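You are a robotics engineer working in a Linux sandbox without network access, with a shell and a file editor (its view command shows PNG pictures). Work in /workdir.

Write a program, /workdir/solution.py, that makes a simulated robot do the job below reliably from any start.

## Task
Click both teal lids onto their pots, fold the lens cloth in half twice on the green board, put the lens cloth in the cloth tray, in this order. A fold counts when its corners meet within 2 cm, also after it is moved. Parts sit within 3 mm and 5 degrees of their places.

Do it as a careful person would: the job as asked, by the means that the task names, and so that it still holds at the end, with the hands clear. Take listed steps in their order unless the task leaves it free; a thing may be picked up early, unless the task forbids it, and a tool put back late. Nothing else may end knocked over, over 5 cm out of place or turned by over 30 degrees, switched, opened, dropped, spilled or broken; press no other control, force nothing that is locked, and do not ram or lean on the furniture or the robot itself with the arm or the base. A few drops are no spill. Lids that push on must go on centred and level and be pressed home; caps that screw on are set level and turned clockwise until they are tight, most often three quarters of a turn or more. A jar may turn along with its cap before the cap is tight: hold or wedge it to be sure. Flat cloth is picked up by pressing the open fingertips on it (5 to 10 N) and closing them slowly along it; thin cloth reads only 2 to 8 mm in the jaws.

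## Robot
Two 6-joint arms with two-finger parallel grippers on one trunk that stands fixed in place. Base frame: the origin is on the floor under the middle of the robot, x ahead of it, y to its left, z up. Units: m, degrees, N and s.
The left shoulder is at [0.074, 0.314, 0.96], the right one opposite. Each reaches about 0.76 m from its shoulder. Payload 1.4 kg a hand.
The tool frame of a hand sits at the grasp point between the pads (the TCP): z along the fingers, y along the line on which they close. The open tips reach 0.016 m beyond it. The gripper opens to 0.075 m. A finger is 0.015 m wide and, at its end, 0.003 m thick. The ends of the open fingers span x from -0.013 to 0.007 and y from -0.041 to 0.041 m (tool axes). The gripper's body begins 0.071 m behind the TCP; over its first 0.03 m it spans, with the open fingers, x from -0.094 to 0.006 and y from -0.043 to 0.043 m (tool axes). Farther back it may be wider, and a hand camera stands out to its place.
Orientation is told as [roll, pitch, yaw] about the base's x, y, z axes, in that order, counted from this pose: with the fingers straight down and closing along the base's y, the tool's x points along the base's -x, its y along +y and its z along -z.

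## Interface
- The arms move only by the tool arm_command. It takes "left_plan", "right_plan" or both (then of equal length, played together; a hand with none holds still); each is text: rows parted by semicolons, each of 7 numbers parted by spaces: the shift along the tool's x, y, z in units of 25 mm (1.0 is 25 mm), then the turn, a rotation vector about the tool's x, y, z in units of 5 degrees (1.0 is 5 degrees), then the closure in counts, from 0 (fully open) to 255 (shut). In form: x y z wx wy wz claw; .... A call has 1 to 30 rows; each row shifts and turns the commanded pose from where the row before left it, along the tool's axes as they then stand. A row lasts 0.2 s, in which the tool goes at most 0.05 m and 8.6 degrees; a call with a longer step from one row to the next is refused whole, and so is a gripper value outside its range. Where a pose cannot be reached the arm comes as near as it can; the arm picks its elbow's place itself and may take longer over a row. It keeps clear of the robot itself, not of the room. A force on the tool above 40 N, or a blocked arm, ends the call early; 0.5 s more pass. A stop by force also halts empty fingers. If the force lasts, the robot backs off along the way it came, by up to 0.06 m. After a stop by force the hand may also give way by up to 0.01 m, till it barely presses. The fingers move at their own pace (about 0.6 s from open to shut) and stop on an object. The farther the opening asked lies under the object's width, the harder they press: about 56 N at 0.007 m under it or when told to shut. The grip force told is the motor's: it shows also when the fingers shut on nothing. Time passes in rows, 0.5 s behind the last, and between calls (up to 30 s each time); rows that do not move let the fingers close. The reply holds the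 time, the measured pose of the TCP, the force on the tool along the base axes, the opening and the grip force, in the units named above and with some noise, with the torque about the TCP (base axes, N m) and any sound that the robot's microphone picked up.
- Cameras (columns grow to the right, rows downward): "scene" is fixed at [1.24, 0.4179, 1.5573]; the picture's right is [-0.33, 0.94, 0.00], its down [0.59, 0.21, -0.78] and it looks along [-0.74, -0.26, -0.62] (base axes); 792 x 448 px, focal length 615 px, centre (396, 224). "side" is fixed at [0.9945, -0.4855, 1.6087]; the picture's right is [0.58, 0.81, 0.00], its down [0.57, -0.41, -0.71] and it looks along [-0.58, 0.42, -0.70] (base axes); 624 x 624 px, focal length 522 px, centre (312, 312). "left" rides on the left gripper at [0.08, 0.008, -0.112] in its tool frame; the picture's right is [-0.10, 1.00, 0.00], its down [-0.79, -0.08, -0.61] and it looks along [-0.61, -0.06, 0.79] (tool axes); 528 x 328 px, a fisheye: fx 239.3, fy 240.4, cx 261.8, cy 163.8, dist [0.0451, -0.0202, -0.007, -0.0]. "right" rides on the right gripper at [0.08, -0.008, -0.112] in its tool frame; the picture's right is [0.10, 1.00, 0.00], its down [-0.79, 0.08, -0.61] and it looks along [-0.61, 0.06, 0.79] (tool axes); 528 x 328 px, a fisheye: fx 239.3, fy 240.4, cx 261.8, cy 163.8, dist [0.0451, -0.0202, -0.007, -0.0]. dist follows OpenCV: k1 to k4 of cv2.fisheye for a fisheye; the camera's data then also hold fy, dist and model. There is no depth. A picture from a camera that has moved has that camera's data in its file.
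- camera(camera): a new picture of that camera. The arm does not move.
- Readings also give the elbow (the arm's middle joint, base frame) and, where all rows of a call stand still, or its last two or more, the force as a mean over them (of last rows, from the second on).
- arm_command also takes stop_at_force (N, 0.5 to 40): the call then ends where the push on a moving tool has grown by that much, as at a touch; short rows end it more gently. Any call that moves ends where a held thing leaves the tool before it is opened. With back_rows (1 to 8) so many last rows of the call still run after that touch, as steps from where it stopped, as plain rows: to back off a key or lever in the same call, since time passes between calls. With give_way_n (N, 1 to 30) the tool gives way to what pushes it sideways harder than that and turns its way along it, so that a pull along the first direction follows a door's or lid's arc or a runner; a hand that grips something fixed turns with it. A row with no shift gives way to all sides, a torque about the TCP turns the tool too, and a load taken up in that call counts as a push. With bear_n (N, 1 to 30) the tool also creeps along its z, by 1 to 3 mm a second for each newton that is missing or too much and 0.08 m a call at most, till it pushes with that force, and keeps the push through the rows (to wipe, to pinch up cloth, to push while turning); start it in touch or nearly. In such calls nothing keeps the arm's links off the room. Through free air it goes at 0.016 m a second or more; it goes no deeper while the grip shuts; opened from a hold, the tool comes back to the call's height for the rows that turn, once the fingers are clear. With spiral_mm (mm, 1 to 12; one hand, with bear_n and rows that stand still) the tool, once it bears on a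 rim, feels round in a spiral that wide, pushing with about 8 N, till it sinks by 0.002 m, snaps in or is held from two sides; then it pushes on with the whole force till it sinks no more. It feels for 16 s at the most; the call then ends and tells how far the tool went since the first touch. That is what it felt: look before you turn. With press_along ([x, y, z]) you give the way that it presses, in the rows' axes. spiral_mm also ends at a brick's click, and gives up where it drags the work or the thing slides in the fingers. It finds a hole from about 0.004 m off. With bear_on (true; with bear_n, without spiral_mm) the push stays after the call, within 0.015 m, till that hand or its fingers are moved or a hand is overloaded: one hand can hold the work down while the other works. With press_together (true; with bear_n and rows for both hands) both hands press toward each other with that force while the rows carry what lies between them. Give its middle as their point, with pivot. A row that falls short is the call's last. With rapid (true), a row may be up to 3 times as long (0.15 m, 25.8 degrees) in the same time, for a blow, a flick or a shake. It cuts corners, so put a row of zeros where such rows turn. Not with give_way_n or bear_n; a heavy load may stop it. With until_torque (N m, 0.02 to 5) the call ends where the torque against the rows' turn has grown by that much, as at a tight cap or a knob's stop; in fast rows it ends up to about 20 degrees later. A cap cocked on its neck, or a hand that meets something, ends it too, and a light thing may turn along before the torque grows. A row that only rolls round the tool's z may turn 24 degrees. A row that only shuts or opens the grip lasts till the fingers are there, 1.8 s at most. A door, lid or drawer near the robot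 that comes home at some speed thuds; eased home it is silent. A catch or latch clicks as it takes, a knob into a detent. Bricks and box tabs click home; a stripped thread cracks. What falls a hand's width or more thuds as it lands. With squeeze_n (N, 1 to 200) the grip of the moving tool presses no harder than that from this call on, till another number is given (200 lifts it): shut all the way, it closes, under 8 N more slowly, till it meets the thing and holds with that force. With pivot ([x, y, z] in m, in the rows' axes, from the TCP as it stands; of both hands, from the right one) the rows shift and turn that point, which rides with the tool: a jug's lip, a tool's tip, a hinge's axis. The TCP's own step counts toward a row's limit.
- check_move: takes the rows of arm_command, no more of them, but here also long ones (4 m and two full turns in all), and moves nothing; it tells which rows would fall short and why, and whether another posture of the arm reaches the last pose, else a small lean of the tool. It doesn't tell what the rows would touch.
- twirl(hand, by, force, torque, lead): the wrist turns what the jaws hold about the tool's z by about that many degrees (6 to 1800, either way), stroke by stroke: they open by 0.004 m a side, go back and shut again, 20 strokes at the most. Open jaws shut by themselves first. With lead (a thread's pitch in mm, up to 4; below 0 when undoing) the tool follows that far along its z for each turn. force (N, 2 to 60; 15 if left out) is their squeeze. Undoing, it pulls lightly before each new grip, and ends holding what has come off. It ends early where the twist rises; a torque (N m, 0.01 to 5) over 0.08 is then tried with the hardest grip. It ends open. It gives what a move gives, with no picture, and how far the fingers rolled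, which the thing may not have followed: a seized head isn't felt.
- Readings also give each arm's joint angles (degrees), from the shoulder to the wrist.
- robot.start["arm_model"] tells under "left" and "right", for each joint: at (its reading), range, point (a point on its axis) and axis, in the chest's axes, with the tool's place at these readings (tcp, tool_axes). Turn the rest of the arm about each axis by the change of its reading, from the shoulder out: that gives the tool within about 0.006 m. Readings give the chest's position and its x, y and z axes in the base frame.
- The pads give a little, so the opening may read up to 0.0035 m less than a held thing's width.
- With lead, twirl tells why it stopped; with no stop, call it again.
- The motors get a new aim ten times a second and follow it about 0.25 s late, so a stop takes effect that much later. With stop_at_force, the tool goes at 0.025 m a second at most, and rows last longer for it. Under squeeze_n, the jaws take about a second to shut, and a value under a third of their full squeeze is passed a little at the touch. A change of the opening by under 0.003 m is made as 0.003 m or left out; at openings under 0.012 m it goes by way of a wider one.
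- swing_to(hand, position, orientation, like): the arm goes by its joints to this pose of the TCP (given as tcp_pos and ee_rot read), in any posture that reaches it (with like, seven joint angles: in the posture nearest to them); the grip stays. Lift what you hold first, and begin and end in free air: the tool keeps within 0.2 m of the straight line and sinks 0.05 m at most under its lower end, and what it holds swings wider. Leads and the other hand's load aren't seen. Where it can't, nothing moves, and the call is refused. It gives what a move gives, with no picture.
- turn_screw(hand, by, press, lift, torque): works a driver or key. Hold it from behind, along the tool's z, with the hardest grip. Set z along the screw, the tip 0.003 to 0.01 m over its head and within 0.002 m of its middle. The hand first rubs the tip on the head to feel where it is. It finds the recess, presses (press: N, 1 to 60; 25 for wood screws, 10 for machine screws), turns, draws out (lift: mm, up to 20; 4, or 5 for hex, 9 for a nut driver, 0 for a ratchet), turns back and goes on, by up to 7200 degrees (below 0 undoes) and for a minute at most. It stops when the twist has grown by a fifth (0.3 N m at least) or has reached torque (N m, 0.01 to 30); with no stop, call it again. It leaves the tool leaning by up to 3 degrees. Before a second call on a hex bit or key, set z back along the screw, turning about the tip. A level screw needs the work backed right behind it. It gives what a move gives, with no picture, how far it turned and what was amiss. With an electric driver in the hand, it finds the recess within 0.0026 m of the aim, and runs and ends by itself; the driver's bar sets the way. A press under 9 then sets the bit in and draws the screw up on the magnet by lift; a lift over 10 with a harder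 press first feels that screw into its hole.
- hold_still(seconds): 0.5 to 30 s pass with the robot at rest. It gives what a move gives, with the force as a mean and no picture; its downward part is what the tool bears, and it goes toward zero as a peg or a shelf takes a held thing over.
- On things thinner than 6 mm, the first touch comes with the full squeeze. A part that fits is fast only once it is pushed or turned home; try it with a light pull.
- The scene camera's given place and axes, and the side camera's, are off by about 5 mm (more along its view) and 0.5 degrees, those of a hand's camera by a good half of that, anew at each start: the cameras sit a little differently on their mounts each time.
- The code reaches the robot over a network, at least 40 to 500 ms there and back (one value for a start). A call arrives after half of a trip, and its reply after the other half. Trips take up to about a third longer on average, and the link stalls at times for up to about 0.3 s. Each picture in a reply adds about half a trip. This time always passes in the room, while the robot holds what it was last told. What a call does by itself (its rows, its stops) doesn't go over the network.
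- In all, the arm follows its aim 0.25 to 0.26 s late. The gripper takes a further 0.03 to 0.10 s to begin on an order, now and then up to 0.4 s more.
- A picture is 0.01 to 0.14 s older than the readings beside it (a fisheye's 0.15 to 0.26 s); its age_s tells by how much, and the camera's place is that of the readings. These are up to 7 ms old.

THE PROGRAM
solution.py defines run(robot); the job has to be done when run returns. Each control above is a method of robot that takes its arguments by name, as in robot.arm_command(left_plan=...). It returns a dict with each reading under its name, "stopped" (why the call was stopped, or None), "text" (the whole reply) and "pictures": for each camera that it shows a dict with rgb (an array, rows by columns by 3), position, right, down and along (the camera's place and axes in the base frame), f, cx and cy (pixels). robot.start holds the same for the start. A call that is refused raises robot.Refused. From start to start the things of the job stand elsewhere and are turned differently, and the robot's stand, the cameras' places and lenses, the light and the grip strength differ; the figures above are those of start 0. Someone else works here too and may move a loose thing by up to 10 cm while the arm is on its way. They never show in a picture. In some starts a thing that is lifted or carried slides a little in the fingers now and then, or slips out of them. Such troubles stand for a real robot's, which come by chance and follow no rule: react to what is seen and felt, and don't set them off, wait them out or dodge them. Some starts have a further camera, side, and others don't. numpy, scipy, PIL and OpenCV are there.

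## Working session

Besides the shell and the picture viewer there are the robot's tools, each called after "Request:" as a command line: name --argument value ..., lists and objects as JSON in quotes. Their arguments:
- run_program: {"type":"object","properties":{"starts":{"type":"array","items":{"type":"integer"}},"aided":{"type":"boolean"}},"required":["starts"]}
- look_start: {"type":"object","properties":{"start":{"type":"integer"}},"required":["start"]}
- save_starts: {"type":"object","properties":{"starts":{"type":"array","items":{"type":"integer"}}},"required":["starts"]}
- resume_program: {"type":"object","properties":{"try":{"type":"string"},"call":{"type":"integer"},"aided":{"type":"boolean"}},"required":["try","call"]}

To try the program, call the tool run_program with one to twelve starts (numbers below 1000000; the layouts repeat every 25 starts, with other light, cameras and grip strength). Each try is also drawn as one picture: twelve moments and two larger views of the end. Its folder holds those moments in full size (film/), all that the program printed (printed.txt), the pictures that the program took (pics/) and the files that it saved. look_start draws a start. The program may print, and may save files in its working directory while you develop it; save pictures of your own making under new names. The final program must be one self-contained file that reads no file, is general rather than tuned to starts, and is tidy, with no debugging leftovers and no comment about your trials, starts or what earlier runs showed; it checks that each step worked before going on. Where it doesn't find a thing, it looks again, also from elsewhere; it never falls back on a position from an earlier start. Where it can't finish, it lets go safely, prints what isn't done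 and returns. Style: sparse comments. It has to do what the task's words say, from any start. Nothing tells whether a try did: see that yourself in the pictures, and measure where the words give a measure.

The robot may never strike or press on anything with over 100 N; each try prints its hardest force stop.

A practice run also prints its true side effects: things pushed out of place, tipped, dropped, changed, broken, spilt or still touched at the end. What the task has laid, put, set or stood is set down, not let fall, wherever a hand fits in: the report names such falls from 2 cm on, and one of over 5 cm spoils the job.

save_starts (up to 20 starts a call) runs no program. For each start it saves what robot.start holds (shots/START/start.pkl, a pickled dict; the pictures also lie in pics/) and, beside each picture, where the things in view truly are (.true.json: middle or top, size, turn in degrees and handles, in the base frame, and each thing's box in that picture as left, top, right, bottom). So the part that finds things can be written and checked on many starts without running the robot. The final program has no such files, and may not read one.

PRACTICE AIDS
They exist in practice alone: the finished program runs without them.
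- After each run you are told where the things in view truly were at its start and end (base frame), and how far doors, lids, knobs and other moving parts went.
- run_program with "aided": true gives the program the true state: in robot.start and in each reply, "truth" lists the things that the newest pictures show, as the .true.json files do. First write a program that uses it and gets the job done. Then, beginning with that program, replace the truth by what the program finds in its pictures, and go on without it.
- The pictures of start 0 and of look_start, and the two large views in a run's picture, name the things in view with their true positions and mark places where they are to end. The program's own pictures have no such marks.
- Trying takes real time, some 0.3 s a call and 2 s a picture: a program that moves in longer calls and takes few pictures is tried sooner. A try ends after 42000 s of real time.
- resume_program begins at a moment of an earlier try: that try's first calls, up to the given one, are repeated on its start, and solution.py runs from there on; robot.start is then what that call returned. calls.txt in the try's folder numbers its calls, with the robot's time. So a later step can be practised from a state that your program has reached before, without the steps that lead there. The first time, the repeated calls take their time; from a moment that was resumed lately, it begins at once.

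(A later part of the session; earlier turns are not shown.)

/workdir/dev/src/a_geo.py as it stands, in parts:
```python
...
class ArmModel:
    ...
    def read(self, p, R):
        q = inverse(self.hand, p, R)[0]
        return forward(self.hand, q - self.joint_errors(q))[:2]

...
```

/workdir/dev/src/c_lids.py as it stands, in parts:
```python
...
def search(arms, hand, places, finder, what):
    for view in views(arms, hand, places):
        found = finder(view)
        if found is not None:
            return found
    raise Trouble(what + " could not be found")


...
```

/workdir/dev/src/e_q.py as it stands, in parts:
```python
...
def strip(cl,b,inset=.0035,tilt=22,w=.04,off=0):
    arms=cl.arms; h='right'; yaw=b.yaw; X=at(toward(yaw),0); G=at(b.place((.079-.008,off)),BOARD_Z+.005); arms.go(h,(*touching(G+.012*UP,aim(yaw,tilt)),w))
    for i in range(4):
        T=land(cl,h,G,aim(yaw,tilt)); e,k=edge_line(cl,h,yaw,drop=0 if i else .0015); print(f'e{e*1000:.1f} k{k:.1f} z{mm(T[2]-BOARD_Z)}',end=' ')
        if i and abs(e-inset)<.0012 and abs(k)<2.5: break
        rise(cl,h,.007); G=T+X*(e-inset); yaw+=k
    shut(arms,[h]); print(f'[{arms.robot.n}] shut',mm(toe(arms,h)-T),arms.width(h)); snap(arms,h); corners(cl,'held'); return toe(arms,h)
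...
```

Request:
run_program --starts '[1,5,6,7,8,9,10,12,13,14,20,22]' --aided true

```text
start 1: the program ran to its end; ended at 666 s after 412 calls; force stops 0; side effects: none; picture: runs/175_start1/film.png
truly, at the start (base frame, m): lens pad holder middle [0.57, 0.207, 0.774], turned -174.0 degrees; teal lid middle [0.435, 0.271, 0.756], turned -92.0 degrees; teal lid middle [0.438, 0.196, 0.756], turned -101.0 degrees; lens cloth middle [0.444, -0.437, 0.768], its own corners [[0.548, -0.41, 0.761], [0.513, -0.496, 0.751], [0.434, -0.479, 0.784], [0.344, -0.369, 0.751]], 29% lying open; green board top [0.519, -0.055, 0.762], turned -92.0 degrees; cloth tray top [0.485, 0.452, 0.754], turned -93.0 degrees; green board middle [0.519, -0.055, 0.756], turned -92.0 degrees; cloth tray middle [0.485, 0.452, 0.76], turned -93.0 degrees
truly, at the end (base frame, m): lens pad holder middle [0.57, 0.207, 0.774], turned -174.0 degrees; teal lid middle [0.435, 0.271, 0.756], turned -92.0 degrees; teal lid middle [0.438, 0.196, 0.756], turned -101.0 degrees; lens cloth middle [0.4, -0.056, 0.768], its own corners [[0.519, -0.037, 0.763], [0.361, 0.151, 0.754], [0.542, -0.096, 0.763], [0.389, -0.245, 0.767]], 48% lying open; green board top [0.519, -0.055, 0.762], turned -92.0 degrees; cloth tray top [0.485, 0.452, 0.754], turned -93.0 degrees; cloth tray middle [0.485, 0.452, 0.76], turned -93.0 degrees; antistatic bag middle [0.38, -0.66, 0.761], turned -100.0 degrees; antistatic bag middle [0.55, -0.635, 0.77], turned -78.0 degrees; relay middle [0.649, -0.396, 0.765], turned -82.0 degrees; terminal block middle [0.657, -0.438, 0.76], turned -82.0 degrees

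start 5: the program ran to its end; ended at 793 s after 519 calls; force stops 0; side effects: none; picture: runs/175_start5/film.png
truly, at the start (base frame, m): lens pad holder middle [0.48, 0.22, 0.774], turned -97.0 degrees; teal lid middle [0.392, 0.256, 0.756], turned -82.0 degrees; teal lid middle [0.376, 0.174, 0.756], turned -92.0 degrees; lens cloth middle [0.427, -0.42, 0.769], its own corners [[0.541, -0.418, 0.751], [0.458, -0.487, 0.752], [0.46, -0.465, 0.792], [0.368, -0.289, 0.751]], 26% lying open; green board top [0.454, -0.082, 0.762], turned -85.0 degrees; cloth tray top [0.419, 0.457, 0.754], turned -72.0 degrees; green board middle [0.454, -0.082, 0.756], turned -85.0 degrees; cloth tray middle [0.419, 0.457, 0.76], turned -72.0 degrees; memory chip middle [0.604, 0.594, 0.757], turned -90.0 degrees; relay middle [0.599, -0.396, 0.765], turned -82.0 degrees; microchip middle [0.604, 0.646, 0.757], turned -90.0 degrees
truly, at the end (base frame, m): lens pad holder middle [0.48, 0.22, 0.774], turned -97.0 degrees; teal lid middle [0.392, 0.256, 0.756], turned -82.0 degrees; teal lid middle [0.376, 0.174, 0.756], turned -92.0 degrees; lens cloth middle [0.409, -0.064, 0.764], its own corners [[0.591, -0.185, 0.763], [0.504, 0.077, 0.763], [0.244, 0.029, 0.737], [0.286, -0.237, 0.764]], 84% lying open; green board top [0.454, -0.082, 0.762], turned -85.0 degrees; cloth tray top [0.419, 0.457, 0.754], turned -72.0 degrees; cloth tray middle [0.419, 0.457, 0.76], turned -72.0 degrees; antistatic bag middle [0.33, -0.66, 0.761], turned -100.0 degrees; relay middle [0.599, -0.396, 0.765], turned -82.0 degrees; antistatic bag middle [0.5, -0.635, 0.77], turned -78.0 degrees; terminal block middle [0.607, -0.438, 0.76], turned -82.0 degrees;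 capacitor middle [0.614, -0.479, 0.77], turned -82.0 degrees; open parts tray middle [0.625, -0.435, 0.767], turned -82.0 degrees; relay middle [0.635, -0.391, 0.765], turned -82.0 degrees; terminal block middle [0.639, -0.433, 0.76], turned -82.0 degrees; green board middle [0.454, -0.082, 0.756], turned -85.0 degrees

start 6: the program ran to its end; ended at 568 s after 367 calls; force stops 0; side effects: none; picture: runs/175_start6/film.png
truly, at the start (base frame, m): lens pad holder middle [0.564, 0.164, 0.774], turned -130.0 degrees; teal lid middle [0.439, 0.204, 0.756], turned -101.0 degrees; teal lid middle [0.42, 0.111, 0.756], turned -92.0 degrees; lens cloth middle [0.485, -0.4, 0.779], its own corners [[0.571, -0.355, 0.751], [0.537, -0.451, 0.751], [0.508, -0.426, 0.8], [0.421, -0.329, 0.751]], 22% lying open; green board top [0.501, -0.119, 0.762], turned -89.0 degrees; cloth tray top [0.449, 0.39, 0.754], turned -85.0 degrees; green board middle [0.501, -0.119, 0.756], turned -89.0 degrees; cloth tray middle [0.449, 0.39, 0.76], turned -85.0 degrees; relay middle [0.649, -0.446, 0.765], turned -82.0 degrees
truly, at the end (base frame, m): lens pad holder middle [0.564, 0.164, 0.774], turned -130.0 degrees; teal lid middle [0.439, 0.204, 0.756], turned -101.0 degrees; teal lid middle [0.42, 0.111, 0.756], turned -92.0 degrees; lens cloth middle [0.438, -0.114, 0.765], its own corners [[0.355, -0.021, 0.774], [0.358, -0.261, 0.765], [0.602, -0.252, 0.767], [0.567, -0.019, 0.763]], 73% lying open; green board top [0.501, -0.119, 0.762], turned -89.0 degrees; cloth tray top [0.449, 0.39, 0.754], turned -85.0 degrees; cloth tray middle [0.449, 0.39, 0.76], turned -85.0 degrees; antistatic bag middle [0.38, -0.71, 0.761], turned -100.0 degrees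; green board middle [0.501, -0.119, 0.756], turned -89.0 degrees; relay middle [0.649, -0.446, 0.765], turned -82.0 degrees

start 7: the program ran to its end; ended at 720 s after 420 calls; force stops 0; side effects: none; picture: runs/175_start7/film.png
truly, at the start (base frame, m): lens pad holder middle [0.591, 0.16, 0.774], turned -89.0 degrees; teal lid middle [0.484, 0.226, 0.756], turned -87.0 degrees; teal lid middle [0.505, 0.114, 0.756], turned -105.0 degrees; lens cloth middle [0.495, -0.408, 0.77], its own corners [[0.592, -0.36, 0.753], [0.571, -0.466, 0.751], [0.52, -0.526, 0.751], [0.403, -0.349, 0.751]], 31% lying open; green board top [0.566, -0.145, 0.762], turned -93.0 degrees; cloth tray top [0.532, 0.411, 0.754], turned -98.0 degrees; green board middle [0.566, -0.145, 0.756], turned -93.0 degrees; cloth tray middle [0.532, 0.411, 0.76], turned -98.0 degrees
truly, at the end (base frame, m): lens pad holder middle [0.591, 0.16, 0.774], turned -89.0 degrees; teal lid middle [0.484, 0.226, 0.756], turned -87.0 degrees; teal lid middle [0.505, 0.114, 0.756], turned -105.0 degrees; lens cloth middle [0.549, -0.05, 0.765], its own corners [[0.385, -0.004, 0.76], [0.401, -0.01, 0.773], [0.699, 0.026, 0.765], [0.69, 0.046, 0.763]], 48% lying open; green board top [0.566, -0.145, 0.762], turned -93.0 degrees; cloth tray top [0.532, 0.411, 0.754], turned -98.0 degrees; cloth tray middle [0.532, 0.411, 0.76], turned -98.0 degrees; antistatic bag middle [0.43, -0.71, 0.761], turned -100.0 degrees

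start 8: the program ran to its end; ended at 573 s after 373 calls; force stops 0; side effects: none; picture: runs/175_start8/film.png
truly, at the start (base frame, m): lens pad holder middle [0.548, 0.194, 0.774], turned -89.0 degrees; teal lid middle [0.439, 0.269, 0.756], turned -108.0 degrees; teal lid middle [0.451, 0.156, 0.756], turned -110.0 degrees; lens cloth middle [0.478, -0.4, 0.774], its own corners [[0.576, -0.399, 0.757], [0.509, -0.465, 0.751], [0.507, -0.44, 0.76], [0.416, -0.283, 0.751]], 27% lying open; green board top [0.514, -0.088, 0.762], turned -92.0 degrees; cloth tray top [0.478, 0.444, 0.754], turned -87.0 degrees; cloth tray middle [0.478, 0.444, 0.76], turned -87.0 degrees; green board middle [0.514, -0.088, 0.756], turned -92.0 degrees
truly, at the end (base frame, m): lens pad holder middle [0.548, 0.194, 0.774], turned -89.0 degrees; teal lid middle [0.439, 0.269, 0.756], turned -108.0 degrees; teal lid middle [0.451, 0.156, 0.756], turned -110.0 degrees; lens cloth middle [0.376, -0.031, 0.764], its own corners [[0.581, 0.046, 0.763], [0.33, 0.058, 0.769], [0.308, -0.21, 0.765], [0.29, 0.072, 0.757]], 37% lying open; green board top [0.514, -0.088, 0.762], turned -92.0 degrees; cloth tray top [0.478, 0.444, 0.754], turned -87.0 degrees; cloth tray middle [0.478, 0.444, 0.76], turned -87.0 degrees; antistatic bag middle [0.38, -0.66, 0.761], turned -100.0 degrees; antistatic bag middle [0.55, -0.635, 0.77], turned -78.0 degrees; relay middle [0.649, -0.396, 0.765], turned -82.0 degrees; terminal block middle [0.657, -0.438, 0.76], turned -82.0 degrees

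start 9: the program ran to its end; ended at 557 s after 349 calls; force stops 0; side effects: optics cloth is still touched; picture: runs/175_start9/film.png
truly, at the start (base frame, m): lens pad holder middle [0.547, 0.153, 0.774], turned -90.0 degrees; teal lid middle [0.418, 0.221, 0.756], turned -73.0 degrees; teal lid middle [0.462, 0.141, 0.756], turned -77.0 degrees; lens cloth middle [0.473, -0.387, 0.771], its own corners [[0.576, -0.346, 0.756], [0.539, -0.44, 0.752], [0.475, -0.41, 0.798], [0.385, -0.319, 0.751]], 27% lying open; green board top [0.524, -0.128, 0.762], turned -91.0 degrees; cloth tray top [0.479, 0.432, 0.754], turned -90.0 degrees; cloth tray middle [0.479, 0.432, 0.76], turned -90.0 degrees; green board middle [0.524, -0.128, 0.756], turned -91.0 degrees
truly, at the end (base frame, m): lens pad holder middle [0.547, 0.153, 0.774], turned -90.0 degrees; teal lid middle [0.418, 0.221, 0.756], turned -73.0 degrees; teal lid middle [0.462, 0.141, 0.756], turned -77.0 degrees; lens cloth middle [0.514, -0.057, 0.768], its own corners [[0.353, 0.008, 0.761], [0.387, -0.002, 0.77], [0.679, -0.001, 0.763], [0.663, 0.021, 0.763]], 47% lying open; green board top [0.524, -0.128, 0.762], turned -91.0 degrees; cloth tray top [0.479, 0.432, 0.754], turned -90.0 degrees; green board middle [0.524, -0.128, 0.756], turned -91.0 degrees; cordless keyboard middle [0.845, -0.125, 0.764], turned -92.0 degrees; water bottle middle [0.798, -0.362, 0.864], turned -125.0 degrees; relay middle [0.685, -0.441, 0.765], turned -82.0 degrees; relay middle [0.649, -0.446, 0.765], turned -82.0 degrees; bottle cap middle [0.798, -0.362, 0.971], turned -125.0 degrees; cordless mouse middle [0.914, -0.355, 0.771], turned -82.0 degrees; hard mouse mat middle [0.85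, -0.415, 0.751], turned -94.0 degrees; open parts tray middle [0.675, -0.485, 0.767], turned -82.0 degrees; hand magnifier middle [0.807, -0.476, 0.76], turned -125.0 degrees

start 10: the program ran to its end; ended at 857 s after 549 calls; force stops 0; side effects: none; picture: runs/175_start10/film.png
truly, at the start (base frame, m): lens pad holder middle [0.533, 0.321, 0.774], turned -93.0 degrees; teal lid middle [0.433, 0.363, 0.756], turned -96.0 degrees; teal lid middle [0.431, 0.28, 0.756], turned -88.0 degrees; lens cloth middle [0.483, -0.276, 0.771], its own corners [[0.595, -0.248, 0.755], [0.543, -0.323, 0.751], [0.503, -0.309, 0.784], [0.399, -0.207, 0.751]], 24% lying open; green board top [0.5, 0.039, 0.762], turned -93.0 degrees; cloth tray top [0.473, 0.544, 0.754], turned -93.0 degrees; green board middle [0.5, 0.039, 0.756], turned -93.0 degrees; cloth tray middle [0.473, 0.544, 0.76], turned -93.0 degrees
truly, at the end (base frame, m): lens pad holder middle [0.533, 0.321, 0.774], turned -93.0 degrees; teal lid middle [0.433, 0.363, 0.756], turned -96.0 degrees; teal lid middle [0.431, 0.28, 0.756], turned -88.0 degrees; lens cloth middle [0.416, 0.048, 0.762], its own corners [[0.61, -0.054, 0.764], [0.362, -0.114, 0.783], [0.277, 0.12, 0.7], [0.489, 0.195, 0.764]], 75% lying open; green board top [0.5, 0.039, 0.762], turned -93.0 degrees; cloth tray top [0.473, 0.544, 0.754], turned -93.0 degrees; antistatic bag middle [0.38, -0.56, 0.761], turned -100.0 degrees; cloth tray middle [0.473, 0.544, 0.76], turned -93.0 degrees; grey instrument box middle [0.215, -0.725, 0.845], turned -86.0 degrees; antistatic bag middle [0.55, -0.535, 0.77], turned -78.0 degrees; stubby power driver middle [0.493, -0.675, 0.772], turned -28.0 degrees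; capacitor middle [0.664, -0.379, 0.77], turned -82.0 degrees; relay middle [0.649, -0.296, 0.765], turned -82.0 degrees; terminal block middle [0.657, -0.338, 0.76], turned -82.0 degrees

start 12: the program ran to its end; ended at 868 s after 479 calls; force stops 0; side effects: optics cloth is still touched; picture: runs/175_start12/film.png
truly, at the start (base frame, m): lens pad holder middle [0.552, 0.231, 0.774], turned -78.0 degrees; teal lid middle [0.455, 0.271, 0.756], turned -86.0 degrees; teal lid middle [0.425, 0.176, 0.756], turned -93.0 degrees; lens cloth middle [0.48, -0.369, 0.771], its own corners [[0.58, -0.324, 0.772], [0.554, -0.421, 0.751], [0.51, -0.39, 0.765], [0.357, -0.313, 0.753]], 27% lying open; green board top [0.511, -0.067, 0.762], turned -97.0 degrees; cloth tray top [0.45, 0.444, 0.754], turned -92.0 degrees; cloth tray middle [0.45, 0.444, 0.76], turned -92.0 degrees; green board middle [0.511, -0.067, 0.756], turned -97.0 degrees
truly, at the end (base frame, m): lens pad holder middle [0.552, 0.231, 0.774], turned -78.0 degrees; teal lid middle [0.455, 0.271, 0.756], turned -86.0 degrees; teal lid middle [0.425, 0.176, 0.756], turned -93.0 degrees; lens cloth middle [0.518, -0.054, 0.768], its own corners [[0.676, 0.007, 0.77], [0.681, -0.053, 0.771], [0.389, 0.043, 0.763], [0.388, 0.033, 0.771]], 46% lying open; green board top [0.511, -0.067, 0.762], turned -97.0 degrees; cloth tray top [0.45, 0.444, 0.754], turned -92.0 degrees; green board middle [0.511, -0.067, 0.756], turned -97.0 degrees; cordless keyboard middle [0.845, -0.075, 0.764], turned -92.0 degrees; water bottle middle [0.798, -0.312, 0.864], turned -125.0 degrees; relay middle [0.649, -0.396, 0.765], turned -82.0 degrees; relay middle [0.685, -0.391,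 0.765], turned -82.0 degrees; terminal block middle [0.657, -0.438, 0.76], turned -82.0 degrees; open parts tray middle [0.675, -0.435, 0.767], turned -82.0 degrees; terminal block middle [0.689, -0.433, 0.76], turned -82.0 degrees; bottle cap middle [0.798, -0.312, 0.971], turned -125.0 degrees; hard mouse mat middle [0.85, -0.365, 0.751], turned -94.0 degrees

start 13: the program ran to its end; ended at 555 s after 306 calls; force stops 0; side effects: optics cloth is still touched; picture: runs/175_start13/film.png
truly, at the start (base frame, m): lens pad holder middle [0.567, 0.143, 0.774], turned -164.0 degrees; teal lid middle [0.437, 0.227, 0.756], turned -71.0 degrees; teal lid middle [0.419, 0.128, 0.756], turned -97.0 degrees; lens cloth middle [0.481, -0.441, 0.768], its own corners [[0.567, -0.403, 0.752], [0.531, -0.49, 0.751], [0.526, -0.483, 0.77], [0.37, -0.373, 0.751]], 27% lying open; green board top [0.518, -0.159, 0.762], turned -94.0 degrees; cloth tray top [0.495, 0.399, 0.754], turned -86.0 degrees; green board middle [0.518, -0.159, 0.756], turned -94.0 degrees; cloth tray middle [0.495, 0.399, 0.76], turned -86.0 degrees; relay middle [0.649, -0.446, 0.765], turned -82.0 degrees
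truly, at the end (base frame, m): lens pad holder middle [0.567, 0.143, 0.774], turned -164.0 degrees; teal lid middle [0.437, 0.227, 0.756], turned -71.0 degrees; teal lid middle [0.419, 0.128, 0.756], turned -97.0 degrees; lens cloth middle [0.515, -0.071, 0.767], its own corners [[0.349, -0.026, 0.762], [0.378, 0.034, 0.762], [0.689, -0.01, 0.763], [0.661, -0.026, 0.763]], 51% lying open; green board top [0.518, -0.159, 0.762], turned -94.0 degrees; cloth tray top [0.495, 0.399, 0.754], turned -86.0 degrees; green board middle [0.518, -0.159, 0.756], turned -94.0 degrees; cordless keyboard middle [0.845, -0.125, 0.764], turned -92.0 degrees; water bottle middle [0.798, -0.362, 0.864], turned -125.0 degrees; relay middle [0.685, -0.441, 0.765], turned -82.0 degrees; relay middle [0.649, -0.446, 0.765], turned -82.0 degrees; bottle cap middle [0.798, -0.362, 0.971], turned -125.0 degrees; open parts tray middle [0.675, -0.485, 0.767], turned -82.0 degrees; terminal block middle [0.689, -0.483, 0.76], turned -82.0 degrees; terminal block middle [0.657, -0.488, 0.76], turned -82.0 degrees; hard mouse mat middle [0.85, -0.415, 0.751], turned -94.0 degrees

start 14: the program ran to its end; ended at 520 s after 333 calls; force stops 0; side effects: optics cloth is still touched; picture: runs/175_start14/film.png
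truly, at the start (base frame, m): lens pad holder middle [0.504, 0.243, 0.774], turned -92.0 degrees; teal lid middle [0.428, 0.288, 0.756], turned -83.0 degrees; teal lid middle [0.39, 0.185, 0.756], turned -72.0 degrees; lens cloth middle [0.413, -0.36, 0.775], its own corners [[0.491, -0.296, 0.751], [0.473, -0.401, 0.751], [0.45, -0.374, 0.796], [0.296, -0.306, 0.751]], 27% lying open; green board top [0.469, -0.078, 0.762], turned -86.0 degrees; cloth tray top [0.445, 0.468, 0.754], turned -93.0 degrees; cloth tray middle [0.445, 0.468, 0.76], turned -93.0 degrees; green board middle [0.469, -0.078, 0.756], turned -86.0 degrees; memory chip middle [0.604, 0.594, 0.757], turned -90.0 degrees
truly, at the end (base frame, m): lens pad holder middle [0.504, 0.243, 0.774], turned -92.0 degrees; teal lid middle [0.428, 0.288, 0.756], turned -83.0 degrees; teal lid middle [0.39, 0.185, 0.756], turned -72.0 degrees; lens cloth middle [0.468, -0.05, 0.765], its own corners [[0.306, 0.001, 0.772], [0.62, 0.024, 0.765], [0.629, 0.023, 0.768], [0.318, 0.016, 0.773]], 46% lying open; green board top [0.469, -0.078, 0.762], turned -86.0 degrees; cloth tray top [0.445, 0.468, 0.754], turned -93.0 degrees; green board middle [0.469, -0.078, 0.756], turned -86.0 degrees; cordless keyboard middle [0.795, -0.075, 0.764], turned -92.0 degrees; water bottle middle [0.748, -0.312, 0.864], turned -125.0 degrees; relay middle [0.635, -0.391, 0.765], turned -82.0 degrees; relay middle [0.599, -0.396, 0.765], turned -82.0 degrees; bottle cap middle [0.748, -0.312, 0.971], turned -125.0 degrees; cordless mouse middle [0.864, -0.305, 0.771], turned -82.0 degrees; hard mouse mat middle [0.8, -0.365, 0.751], turned -94.0 degrees; terminal block middle [0.639, -0.433, 0.76], turned -82.0 degrees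; open parts tray middle [0.625, -0.435, 0.767], turned -82.0 degrees

start 20: the program ran to its end; ended at 562 s after 379 calls; force stops 0; side effects: optics cloth is still touched; picture: runs/175_start20/film.png
truly, at the start (base frame, m): lens pad holder middle [0.555, 0.238, 0.774], turned -90.0 degrees; teal lid middle [0.425, 0.248, 0.756], turned -89.0 degrees; teal lid middle [0.451, 0.178, 0.756], turned -94.0 degrees; lens cloth middle [0.459, -0.35, 0.768], its own corners [[0.558, -0.321, 0.76], [0.531, -0.405, 0.751], [0.473, -0.389, 0.785], [0.388, -0.283, 0.751]], 27% lying open; green board top [0.52, -0.065, 0.762], turned -95.0 degrees; cloth tray top [0.465, 0.473, 0.754], turned -84.0 degrees; cloth tray middle [0.465, 0.473, 0.76], turned -84.0 degrees; green board middle [0.52, -0.065, 0.756], turned -95.0 degrees
truly, at the end (base frame, m): lens pad holder middle [0.555, 0.238, 0.774], turned -90.0 degrees; teal lid middle [0.425, 0.248, 0.756], turned -89.0 degrees; teal lid middle [0.451, 0.178, 0.756], turned -94.0 degrees; lens cloth middle [0.52, -0.048, 0.765], its own corners [[0.684, 0.004, 0.766], [0.68, 0.002, 0.763], [0.371, 0.041, 0.768], [0.374, 0.032, 0.774]], 48% lying open; green board top [0.52, -0.065, 0.762], turned -95.0 degrees; cloth tray top [0.465, 0.473, 0.754], turned -84.0 degrees; green board middle [0.52, -0.065, 0.756], turned -95.0 degrees; cordless keyboard middle [0.845, -0.075, 0.764], turned -92.0 degrees; water bottle middle [0.798, -0.312, 0.864], turned -125.0 degrees; relay middle [0.649, -0.396, 0.765], turned -82.0 degrees; relay middle [0.685, -0.391, 0.765], turned -82.0 degrees; open parts tray middle [0.675, -0.435, 0.767], turned -82.0 degrees; bottle cap middle [0.798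, -0.312, 0.971], turned -125.0 degrees; hard mouse mat middle [0.85, -0.365, 0.751], turned -94.0 degrees; cordless mouse middle [0.914, -0.305, 0.771], turned -82.0 degrees; hand magnifier middle [0.807, -0.426, 0.76], turned -125.0 degrees

start 22: the program ran to its end; ended at 550 s after 330 calls; force stops 0; side effects: optics cloth is still touched; picture: runs/175_start22/film.png
truly, at the start (base frame, m): lens pad holder middle [0.568, 0.178, 0.774], turned 111.0 degrees; teal lid middle [0.454, 0.222, 0.756], turned -84.0 degrees; teal lid middle [0.419, 0.134, 0.756], turned -104.0 degrees; lens cloth middle [0.471, -0.47, 0.767], its own corners [[0.572, -0.431, 0.763], [0.558, -0.523, 0.751], [0.478, -0.501, 0.797], [0.393, -0.409, 0.751]], 27% lying open; green board top [0.494, -0.142, 0.762], turned -89.0 degrees; cloth tray top [0.468, 0.408, 0.754], turned -86.0 degrees; green board middle [0.494, -0.142, 0.756], turned -89.0 degrees; cloth tray middle [0.468, 0.408, 0.76], turned -86.0 degrees
truly, at the end (base frame, m): lens pad holder middle [0.568, 0.178, 0.774], turned 111.0 degrees; teal lid middle [0.454, 0.222, 0.756], turned -84.0 degrees; teal lid middle [0.419, 0.134, 0.756], turned -104.0 degrees; lens cloth middle [0.479, -0.064, 0.767], its own corners [[0.62, 0.001, 0.763], [0.332, -0.003, 0.774], [0.325, 0.003, 0.775], [0.616, -0.005, 0.793]], 42% lying open; green board top [0.494, -0.142, 0.762], turned -89.0 degrees; cloth tray top [0.468, 0.408, 0.754], turned -86.0 degrees; green board middle [0.494, -0.142, 0.756], turned -89.0 degrees; cordless keyboard middle [0.845, -0.125, 0.764], turned -92.0 degrees; water bottle middle [0.798, -0.362, 0.864], turned -125.0 degrees; relay middle [0.649, -0.446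, 0.765], turned -82.0 degrees; relay middle [0.685, -0.441, 0.765], turned -82.0 degrees; bottle cap middle [0.798, -0.362, 0.971], turned -125.0 degrees; terminal block middle [0.657, -0.488, 0.76], turned -82.0 degrees; open parts tray middle [0.675, -0.485, 0.767], turned -82.0 degrees; cordless mouse middle [0.914, -0.355, 0.771], turned -82.0 degrees; hard mouse mat middle [0.85, -0.415, 0.751], turned -94.0 degrees
```

```bash
cd /workdir/dev; cat > tr.py <<'E'
import sys,glob,re
R=[]
for a in sys.argv[1:]:
  for f in glob.glob(f'/workdir/runs/{a}_start*/notes.txt'):
    s=f.split('start')[1].split('/')[0]; d={}; sh=[]
    for l in open(f):
        if ' shift ' in l: sh.append(eval(l.split(None,4)[4])[0])
        if ' sides ' in l and 'order' in l: d['s']=[p[0] for p in eval(l.split()[3])]; d['t']=[]
        if ' pinch ' in l and 't' in d: d['t'].append(l.split()[7])
        if ' hung ' in l: P=eval(l.split()[6]); d['h']=[P[0][2]-P[1][2],P[3][2]-P[2][2]]; d['n']=l.split()[0]
        if 'slant' in l: d['sl']=l.split(':')[1].strip()[:-1]
        if 'TRIAL' in l: R.append((l.split()[3],int(s),d['n'],d['s'],sh[-2:],d['t'],d['sl'],'hang',d['h'],l.split()[-1]))
for r in sorted(R): print(*[str(x).replace(' ','').replace("'",'').replace('.0,',',').replace('.0]',']') for x in r])
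E
python3 tr.py 175; python3 st.py - 175
```

```text
0.045 10 [289] [155,165] [1,-8] [0,-0,0,0,15,0,0,0,22.5,27.5,0,0] (25,0) hang [6,1] [[8,8],[2,-1]]
0.045 13 [249] [151,159] [15,-1] [0,-0,40,0] (25,0) hang [-5,-7] [[24,-5],[4,-2]]
0.054 12 [142] [159,145] [0,16] [2.5,-0,37.5,0] (25,0) hang [-16,32] [[7,-16],[-13,31]]
0.054 13 [304] [160,158] [-4,1] [17.5,-0] (25,0) hang [-45,-7] [[-24,-62],[-27,-18]]
0.054 20 [377] [152,153] [3,7] [0,-10] (25,0) hang [7,3] [[-4,9],[-4,-2]]
0.062 5 [114] [156,160] [3,-4] [0,-0,0,27.5,0,0,10,2.5,0,0,12.5,27.5,0,0] (25,0) hang [22,-14] [[31,36],[23,-34]]
0.062 9 [152] [155,149] [8,9] [2.5,-0,0,30,10,10,15,0] (25,0) hang [30,-9] [[34,21],[19,-2]]
0.062 12 [195] [157,165] [0,-6] [0,-0,12.5,0,0,27.5,27.5,0,0,5,0,0,0,0] (25,0) hang [19,3] [[-4,21],[2,0]]
0.062 13 [138] [154,157] [4,0] [0,-0,40,0] (25,0) hang [-11,-7] [[-1,-5],[-9,1]]
0.07 6 [114] [153,150] [4,14] [0,-0,0,12.5,2.5,35,40,40,40,5,0] (25,0) hang [-8,-7] [[32,-3],[0,-3]]
0.07 9 [347] [157,157] [3,-3] [10,-0] (25,0) hang [-2,-25] [[33,-10],[16,-22]]
0.07 10 [123] [159,158] [0,1] [0,-40,0,15,0,22.5] (25,0) hang [-8,-31] [[13,3],[8,-35]]
0.07 12 [477] [164,155] [1,2] [0,-10] (25,0) hang [3,-36] [[0,10],[12,-59]]
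0.07 13 [196] [159,157] [-2,6] [10,-0,32.5,0] (25,0) hang [-37,20] [[-24,-36],[-19,4]]
0.07 14 [331] [160,158] [0,1] [0,-0] (25,0) hang [17,-1] [[13,14],[9,-2]]
0.07 22 [328] [161,151] [0,-1] [5,-0] (25,0) hang [2,1] [[7,-6],[4,6]]
   1 pTmmp s392 F^p s249 F^mmp s390 F^p s246 F^p s372 F X[243]no further corner is i| ppTp s352 F X[331]no further corner is i| pTp s367 F X[406]no further corner is i| t t647
   5 pTp s390 F^p s255 FFpp X[122]out of reach in row 1 | pTp s304 F^p s249 F X[228]no further corner is i| pTp s345 F X[305]no further corner is i| pTTp s395 F^p s261 F^p s362 F^p s221 F^p s361 F^p s230 F X[513]did not spread flat| t t780
   6 pTp s394 F^p s257 FFpp X[120]out of reach in row 2 | pTTp s376 F^p s239 F^p s372 F^mmp s223 F^p s364 F^p s228 F X[361]did not spread flat| t t555
   7 pTp s343 F^p s251 FFpp X[122]out of reach in row 1 | pTTT X[173]no corner came out| pTTp s393 F^mp s249 F X[280]no further corner is i| pTp s373 F^mp s253 FFpp X[414]out of reach in row 1 | t t715
   8 pTmp s388 F^mp s269 FF X[120]did not spread flat| pTp s377 F^p s252 FF X[220]did not spread flat| pTp s380 F^p s250 F^p s383 F^p s258 F X[367]no further corner is i| t t562
   9 ppTmmp s367 F^p s258 FFpp X[156]out of reach in row 6 | pTp s319 F X[218]no further corner is i| ppTp s384 F^p s258 FFpp t t557
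  10 pTTp s389 F^p s271 FFpp X[129]out of reach in row 1 | pTp s273 F^p s335 F^p s226 FFpp X[295]out of reach in row 1 | mpTp s323 F^p s309 F^mp s392 F^p s229 F^p s346 F^mp s262 F X[543]did not spread flat| t t844
  12 pTmp s397 F^pp s252 FFpppp s276 Fpppp X[217]stopped in row 8 (righ| pTpp s294 F X[295]no further corner is i| mpTp s365 F^mp s272 F^pp s267 FFpp t t868
  13 pTTmp s371 F^p s231 FFpppp s271 Fpppp s271 Fpppp s266 Fpp t t555
  14 pTp s393 F^pp s262 F^p s386 X[115]stopped in row 15 (lef| pTp s346 F^ X[194]out of reach in row 1 | mpTp s397 F^mp s268 FFpp t t520
  20 pTmmp s391 F^mp s219 F^mp s384 F^p s241 F^p s385 F^p s264 F X[259]did not spread flat| pTp s378 F^p s246 FFpp t t562
  22 pTpp s388 F^p s244 F^p s388 F^p s250 F^p s349 F^p s235 F X[210]did not spread flat| pTp s345 F^p s248 FFpp t t549
```

```bash
cd /workdir/dev; cat > fl.py <<'E'
import sys,glob,re
for a in sys.argv[1:]:
  for f in sorted(glob.glob(f'/workdir/runs/{a}_start*/notes.txt')):
    s=f.split('start')[1].split('/')[0]; L=open(f).read().splitlines(); sp=0
    for i,l in enumerate(L):
        if ' stretch ' in l: sp=eval(l.split('stretch')[1])[-1]
        m=re.search(r'^\[(\d+)\].* flat area (\S+) across (\d+) .*? a(\d+) .*? (c\d:\d+) .*? a(\d+) .*? (c\d:\d+) ',l)
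        if m and sp<330:
            ok=float(m[2])>.78 and abs(int(m[3])-318)<16 and abs(int(m[4])-90)<20 and abs(int(m[6])-90)<20
            print(f'{a}_{s}:{m[1]}','OK' if ok else '--',sp,*m.groups()[1:])
E
python3 fl.py 175
```

```text
175_1:117 -- 249 0.88 317 82 c0:4 114 c3:2
175_1:196 -- 246 0.77 310 94 c0:7 94 c1:1
175_10:94 OK 271 0.79 318 90 c0:3 89 c3:2
175_10:103 OK 271 0.79 318 95 c0:2 90 c3:1
175_10:188 -- 273 0.47 227 93 c2:14 143 c0:8
175_10:260 OK 226 0.83 322 85 c3:6 89 c0:3
175_10:269 OK 226 0.84 322 86 c3:6 86 c0:3
175_10:368 -- 323 0.39 317 71 c0:7 72 c3:6
175_10:396 -- 309 0.79 310 112 c1:8 105 c2:10
175_10:463 -- 229 0.67 263 88 c1:2 95 c0:47
175_10:542 -- 262 0.7 296 98 c3:16 84 c0:5
175_12:112 OK 252 0.92 325 92 c0:1 81 c3:12
175_12:121 OK 252 1.01 330 92 c0:1 92 c3:16
175_12:177 OK 276 0.98 320 95 c1:1 86 c2:3
175_12:294 -- 294 0.25 356 75 c3:14 78 c1:49
175_12:408 -- 272 0.58 193 127 c3:77 82 c0:3
175_12:447 OK 267 0.87 308 108 c3:10 99 c0:6
175_12:456 OK 267 0.89 309 103 c3:8 107 c0:8
175_13:108 OK 231 0.79 315 87 c0:3 106 c3:3
175_13:117 OK 231 0.79 316 90 c0:1 107 c3:3
175_13:175 OK 271 0.9 318 92 c1:2 99 c2:5
175_13:230 OK 271 0.85 318 107 c0:7 91 c3:5
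175_13:285 OK 266 0.92 320 94 c1:4 84 c2:8
175_14:95 -- 262 0.9 307 85 c0:3 136 c3:6
175_14:302 OK 268 0.87 324 92 c0:7 89 c1:2
175_14:311 OK 268 0.9 324 85 c0:6 82 c1:2
175_20:129 -- 219 0.69 298 87 c0:7 87 c3:7
175_20:200 -- 241 0.75 287 86 c0:8 90 c1:34
175_20:258 -- 264 0.68 220 104 c2:76 85 c1:3
175_20:349 OK 246 0.91 315 97 c3:3 90 c0:2
175_20:358 OK 246 0.95 316 94 c3:4 99 c0:1
175_22:97 -- 244 0.68 322 85 c0:7 85 c3:3
175_22:153 -- 250 0.77 298 108 c0:4 125 c1:6
175_22:209 -- 235 0.76 276 100 c2:33 82 c1:5
175_22:300 OK 248 0.79 303 84 c2:6 102 c3:9
175_22:309 OK 248 0.86 303 85 c2:6 92 c3:10
175_5:85 OK 255 0.93 318 93 c0:3 89 c3:1
175_5:94 OK 255 0.95 320 89 c0:4 90 c3:3
175_5:188 -- 304 0.61 233 93 c3:2 142 c0:24
175_5:227 -- 249 0.69 225 116 c1:63 90 c0:3
175_5:398 -- 261 0.84 297 100 c3:7 121 c2:16
175_5:453 -- 221 0.72 279 84 c3:3 101 c0:21
175_5:512 -- 230 0.86 280 80 c1:8 94 c0:4
175_6:86 OK 257 0.91 316 91 c0:1 100 c3:7
175_6:95 OK 257 0.9 318 90 c0:2 99 c3:6
175_6:218 -- 239 0.78 322 87 c1:2 83 c0:7
175_6:301 -- 223 0.75 275 91 c1:2 70 c2:29
175_6:360 -- 228 0.77 270 97 c3:32 92 c2:4
175_7:84 OK 251 0.81 309 97 c0:4 79 c3:4
175_7:93 OK 251 0.81 308 100 c0:5 86 c3:1
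175_7:279 -- 249 0.91 322 96 c1:1 110 c2:9
175_7:381 OK 253 0.86 316 101 c0:3 85 c3:6
175_7:390 OK 253 0.85 319 99 c0:1 90 c3:7
175_8:109 OK 269 0.96 319 81 c0:5 102 c3:5
175_8:118 -- 269 0.95 352 89 c0:3 103 c3:42
175_8:209 OK 252 0.92 310 83 c0:5 84 c1:3
175_8:218 -- 252 0.91 340 89 c0:5 38 c1:38
175_8:309 -- 250 0.77 267 115 c0:12 96 c3:5
175_8:366 -- 258 0.29 360 42 c0:3 20 c2:22
175_9:124 OK 258 0.92 315 92 c0:5 91 c3:6
175_9:133 OK 258 0.91 314 96 c0:7 87 c3:3
175_9:217 -- 319 0.41 279 114 c3:65 101 c0:4
175_9:320 OK 258 0.91 312 95 c0:3 99 c3:3
175_9:329 OK 258 0.9 314 95 c0:3 91 c3:5
```

```bash
cd /workdir/dev; W=.46 python3 v.py top 6 260 175_1:117,196 175_10:396,463,542 175_14:95 175_20:129,200 175_22:97,153,209 175_5:398,453,512 175_6:218,301,360 175_7:279 175_8:118,218,309 175_5:227 175_12:408 175_20:258
```

```text
(no output)
```

View /workdir/dev/s1.png

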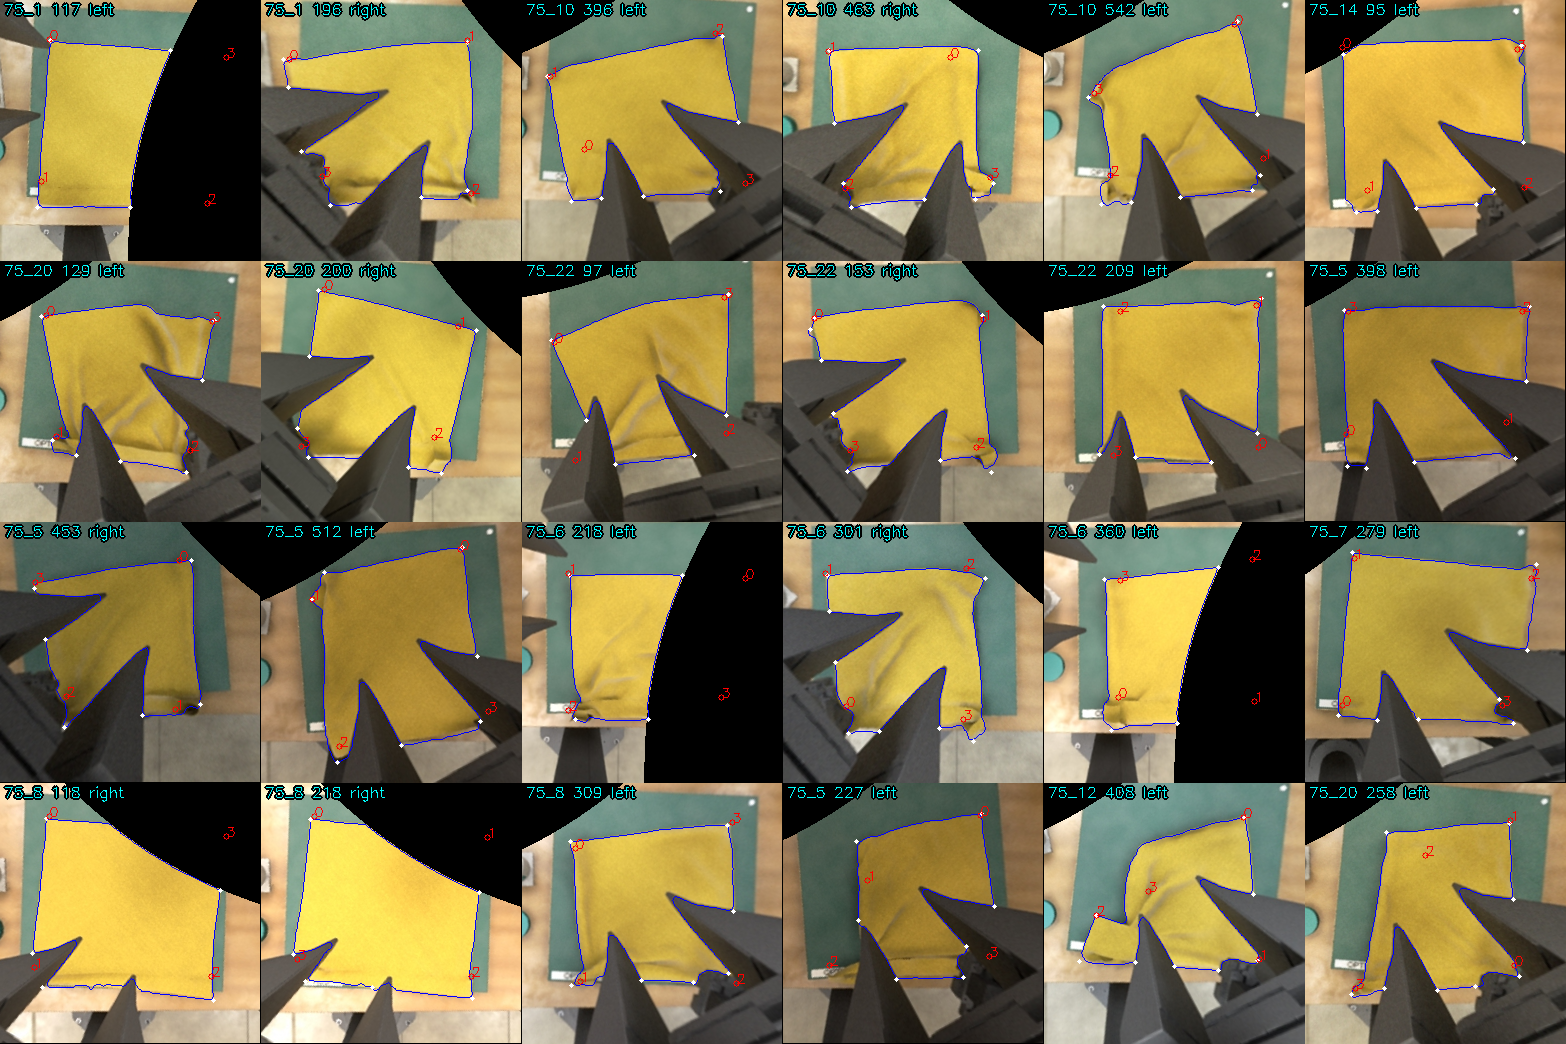

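```bash
cd /workdir/dev; python3 - <<'E'
s=open('st.py').read()
s=s.replace("p=re.search(r'STAG (\\S*)',r);","p=re.search(r'STAG (\\S*)',r) or re.search(r'pairs (\\[.*?\\],\\[.*?\\])',r.replace('] [','],['));")
open('st.py','w').write(s)
E
python3 st.py - 149 148 147 145 | sed 's/[pmT^F]\+ s[0-9]* //g' | cut -c1-230; a=$(grep -n "def halve" src/f_old12.py | cut -d: -f1); b=$(grep -n "putting away" src/f_old12.py | cut -d: -f1); sed -n "$((a-8)),${b}p" src/f_old12.py | grep -v DEBUG
```

```text
   5 lids@128 FFpp l H5[251] Q9[297] X[302]again| F X[518]no further corner is i| F X[630]no further corner is i| F X[791]no further corner is i| t t1175
   6 lids@121 FFpp l H14[228] Q25[275] TT36[323]| X[329]again| FFpp l H50[480] Q129[531] TT137[575]| X[581]the folds came undone| FFpp l H11[755] Q25[804] TT22[849]| t t1224
   7 lids@89 FFpp l H2[191] Q11[238] X[244]again| FF X[342]did not spread flat| F X[476]no further corner is i| FFppp l l l H22[657] X[674]the fingers did not ge| t t1081
   8 lids@146 FFpp l H10[240] Q17[284] X[289]again| F^ X[478]out of reach in row 20| F X[545]no further corner is i| F X[619]no further corner is i| F X[826]did not spread flat| t t1215
   9 lids@146 FFpp l l H3[234] Q21[282] TT20[329]| X[335]again| F X[460]no further corner is i| FFpmp l l H4[609] Q12[656] TT13[704]| t t1051
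  10 lids@82 FFpmp l H10[214] Q21[260] X[265]again| pTTT X[316]no corner came out| pTTT X[370]no corner came out| FFmpp l H33[576] Q42[621] TT42[664]| t t1038
  11  t t436
  14 lids@155 FF X[211]did not spread flat| F X[430]did not spread flat| F X[657]did not spread flat| t t946
  18 lids@127 F X[179]no further corner is i| F X[307]no further corner is i| F X[424]no further corner is i| F X[648]did not spread flat| F X[711]no further corner is i| t t998
  21  t t435
  22 lids@137 FFpp l H7[232] Q12[278] X[283]again| F X[356]no further corner is i| F^ X[569]out of reach in row 1 | FFpp l l H12[714] Q123[760] TT123[805]| t t1271
  24 lids@85 F X[136]no further corner is i| F X[209]no further corner is i| F X[307]no further corner is i| pTTT X[360]no corner came out| pTTT X[413]no corner came out| pTTT X[466]no corner came out| F X[543]no further corner is
   2 mppTTT X[85]no corner came out| t t597

    # ------------------------------------------------------------ folding

    def lane(self):
        """The depth at which the middle of the folded cloth passes in front of the pots' holder."""
        a, b = self.board.local(np.array(self.pots))
        return min((a + b)[0] / 2 - np.abs(unit(a - b)) @ (0.07, 0.03) - SIDE / 4 - 0.008, -0.075)

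    def halve(self):
        """Hang the flat cloth from the middles of its sides and lay it down doubled."""
        shape, corners, middles = self.see("right"), self.far_corners(), {}
        self.arms.park("right")
        if not corners:
            raise Trouble("the cloth did not spread flat")
        corners = dict(zip(HANDS, corners))
        for (hand, tip), sense in zip(corners.items(), (1, -1)):
            rim = [shape.along(tip.index, sense * length) for length in np.arange(0.1, 0.3, TOP.cell)]
            middles[hand] = min(rim, key=lambda p: abs(norm(p - tip.place) - SIDE / 2))
        line = middles["left"] - middles["right"]
        way = bearing(line)
        self.pinch({hand: self.level_grip(hand, middles[hand] - sense * 0.023 * unit(line), [way], self.board.yaw + 90 - way)
                    for hand, sense in zip(HANDS, (1, -1))}, {hand: tip.place for hand, tip in corners.items()},
                   {"left": way + 180, "right": way}, 0.045, 7)
        self.free_corner = -45
        span, depth = self.span() + 0.008, max(self.NEAREST_X - self.board.centre[0], self.lane() - SIDE / 4 + 0.015, -0.175)
        aside = BOARD_HALF[1] + self.OVERHANG - SIDE / 2
        for _ in range(3):
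            self.lift(0.14, span, depth + 0.11, aside)
            self.lay(0.14, depth, span, aside)
            box = Box(self.see(level=PILE_Z).rim, self.board.yaw)
            excess = self.board.local(box.centre)[1] + SIDE / 2 - BOARD_HALF[1] - self.OVERHANG
            if abs(excess) < 0.003:
                break
            aside -= np.clip(excess, -0.015, 0.015)
        self.let_go(*HANDS, back=-0.04 * toward(self.board.yaw), width=0.018)

    def jutting(self, box):
        """Depth of the middle of a box's left end, and how far that juts over the board's edge."""
        x, y = self.board.local(box.place((0, box.half[1])))
        return x, y - BOARD_HALF[1]

    def quarter(self):
        """Take the doubled cloth's left end, draw it out till its middle juts over the edge, and turn it back."""
        arms, hand, board = self.arms, "left", self.board
        box = Box(self.see(hand, level=PILE_Z).rim, board.yaw)
        x, jut = self.jutting(box)
        if np.abs(2 * box.half - (SIDE / 2, SIDE)).max() > 0.018 or box.ragged > 0.012:
            raise Trouble("the first fold is uneven")
        self.take_faces(x + box.half[0] - self.INSET, 0.03)
        half, (aside, reach) = box.half[1], box.local(arms.tip(hand))
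        outward, lane = at(toward(board.yaw + 90), 0), min(self.lane(), x) + aside
        tip = self.spot(lane, BOARD_HALF[1] + 0.09, 0.018)
        self.check(arms.go(hand, rolled(self.spot(lane, BOARD_HALF[1] + 0.005, 0.02), board.yaw, self.ROLL, self.TILT), step=0.012))
        for part in (0.9, 1, 1):
            self.check(arms.go(hand, rolled(tip, board.yaw, self.ROLL, self.TILT), step=0.02, rest=1))
            arms.settle({hand: rolled(tip, board.yaw, self.ROLL, self.TILT)}, 0.002, 1)
            rim = self.see("right" if part == 1 else None, board.place((lane - aside, 0.1)), PILE_Z).rim
            box = Box(rim[board.local(rim)[:, 1] < BOARD_HALF[1] - 0.04], board.yaw)
            end = box.place((0, -box.half[1]))
            draw = BOARD_HALF[1] + self.OVERHANG + 0.002 - SIDE / 2 - board.local(end)[1]
            if draw < 0.003 and part == 1:
                break
            tip = tip + part * max(draw, 0) * outward
        arms.park("right")
        fold = Board(end + half * toward(box.yaw + 90), box.yaw)
        self.flip(fold, *fold.local(arms.tip(hand)) - (0, 0.005))

    def flip(self, fold, aside, reach):
        arms, hand = self.arms, "left"
        path = [rolled(at(fold.place((aside, -y * reach)), BOARD_Z + z * reach), fold.yaw, roll, self.TILT) for y, z, roll in (
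            (-0.84, 0.27, 20), (-0.55, 0.45, -3), (-0.22, 0.7, -12), (0.08, 0.85, -15),
            (0.38, 0.8, -20), (0.63, 0.6, -22), (0.85, 0.35, -25), (1, 0.15, -25))]
        self.check(arms.go(hand, *path, step=0.02, rest=1))
        arms.settle({hand: path[-1]}, 0.002, 2)
        p, R = arms.aimed(hand)
        arms.follow({hand: [(p - at(toward(fold.yaw + 90), -abs(R[2, 1])) * w / 2, R, w) for w in (0.01, 0.02, 0.03)]})
        del self.held[hand]
        arms.go(hand, (arms.aimed(hand)[0] - 0.04 * R[:, 2], R), rolled(arms.tip(hand) + 0.09 * UP, fold.yaw, 10, self.TILT), step=0.015)
        box = Box(self.see(hand, fold.place((0, -SIDE / 4)), PILE_Z).rim, self.board.yaw)
        if np.abs(2 * box.half - SIDE / 2).max() > 0.018 or box.ragged > 0.01:
            raise Trouble("the second fold is uneven")

    # ------------------------------------------------------------ putting awayTraceback (most recent call last):
  File "/workdir/dev/st.py", line 14, in <module>
    elif k=='pinch': out.append('p' if float(r.split()[-1])>.0005 else 'm')
                                       ~~~~~^^^^^^^^^^^^^^^
ValueError: could not convert string to float: '[[6,162,1],[-24,187,1],[-29,-128,6],[-32,-123,29]]'
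```

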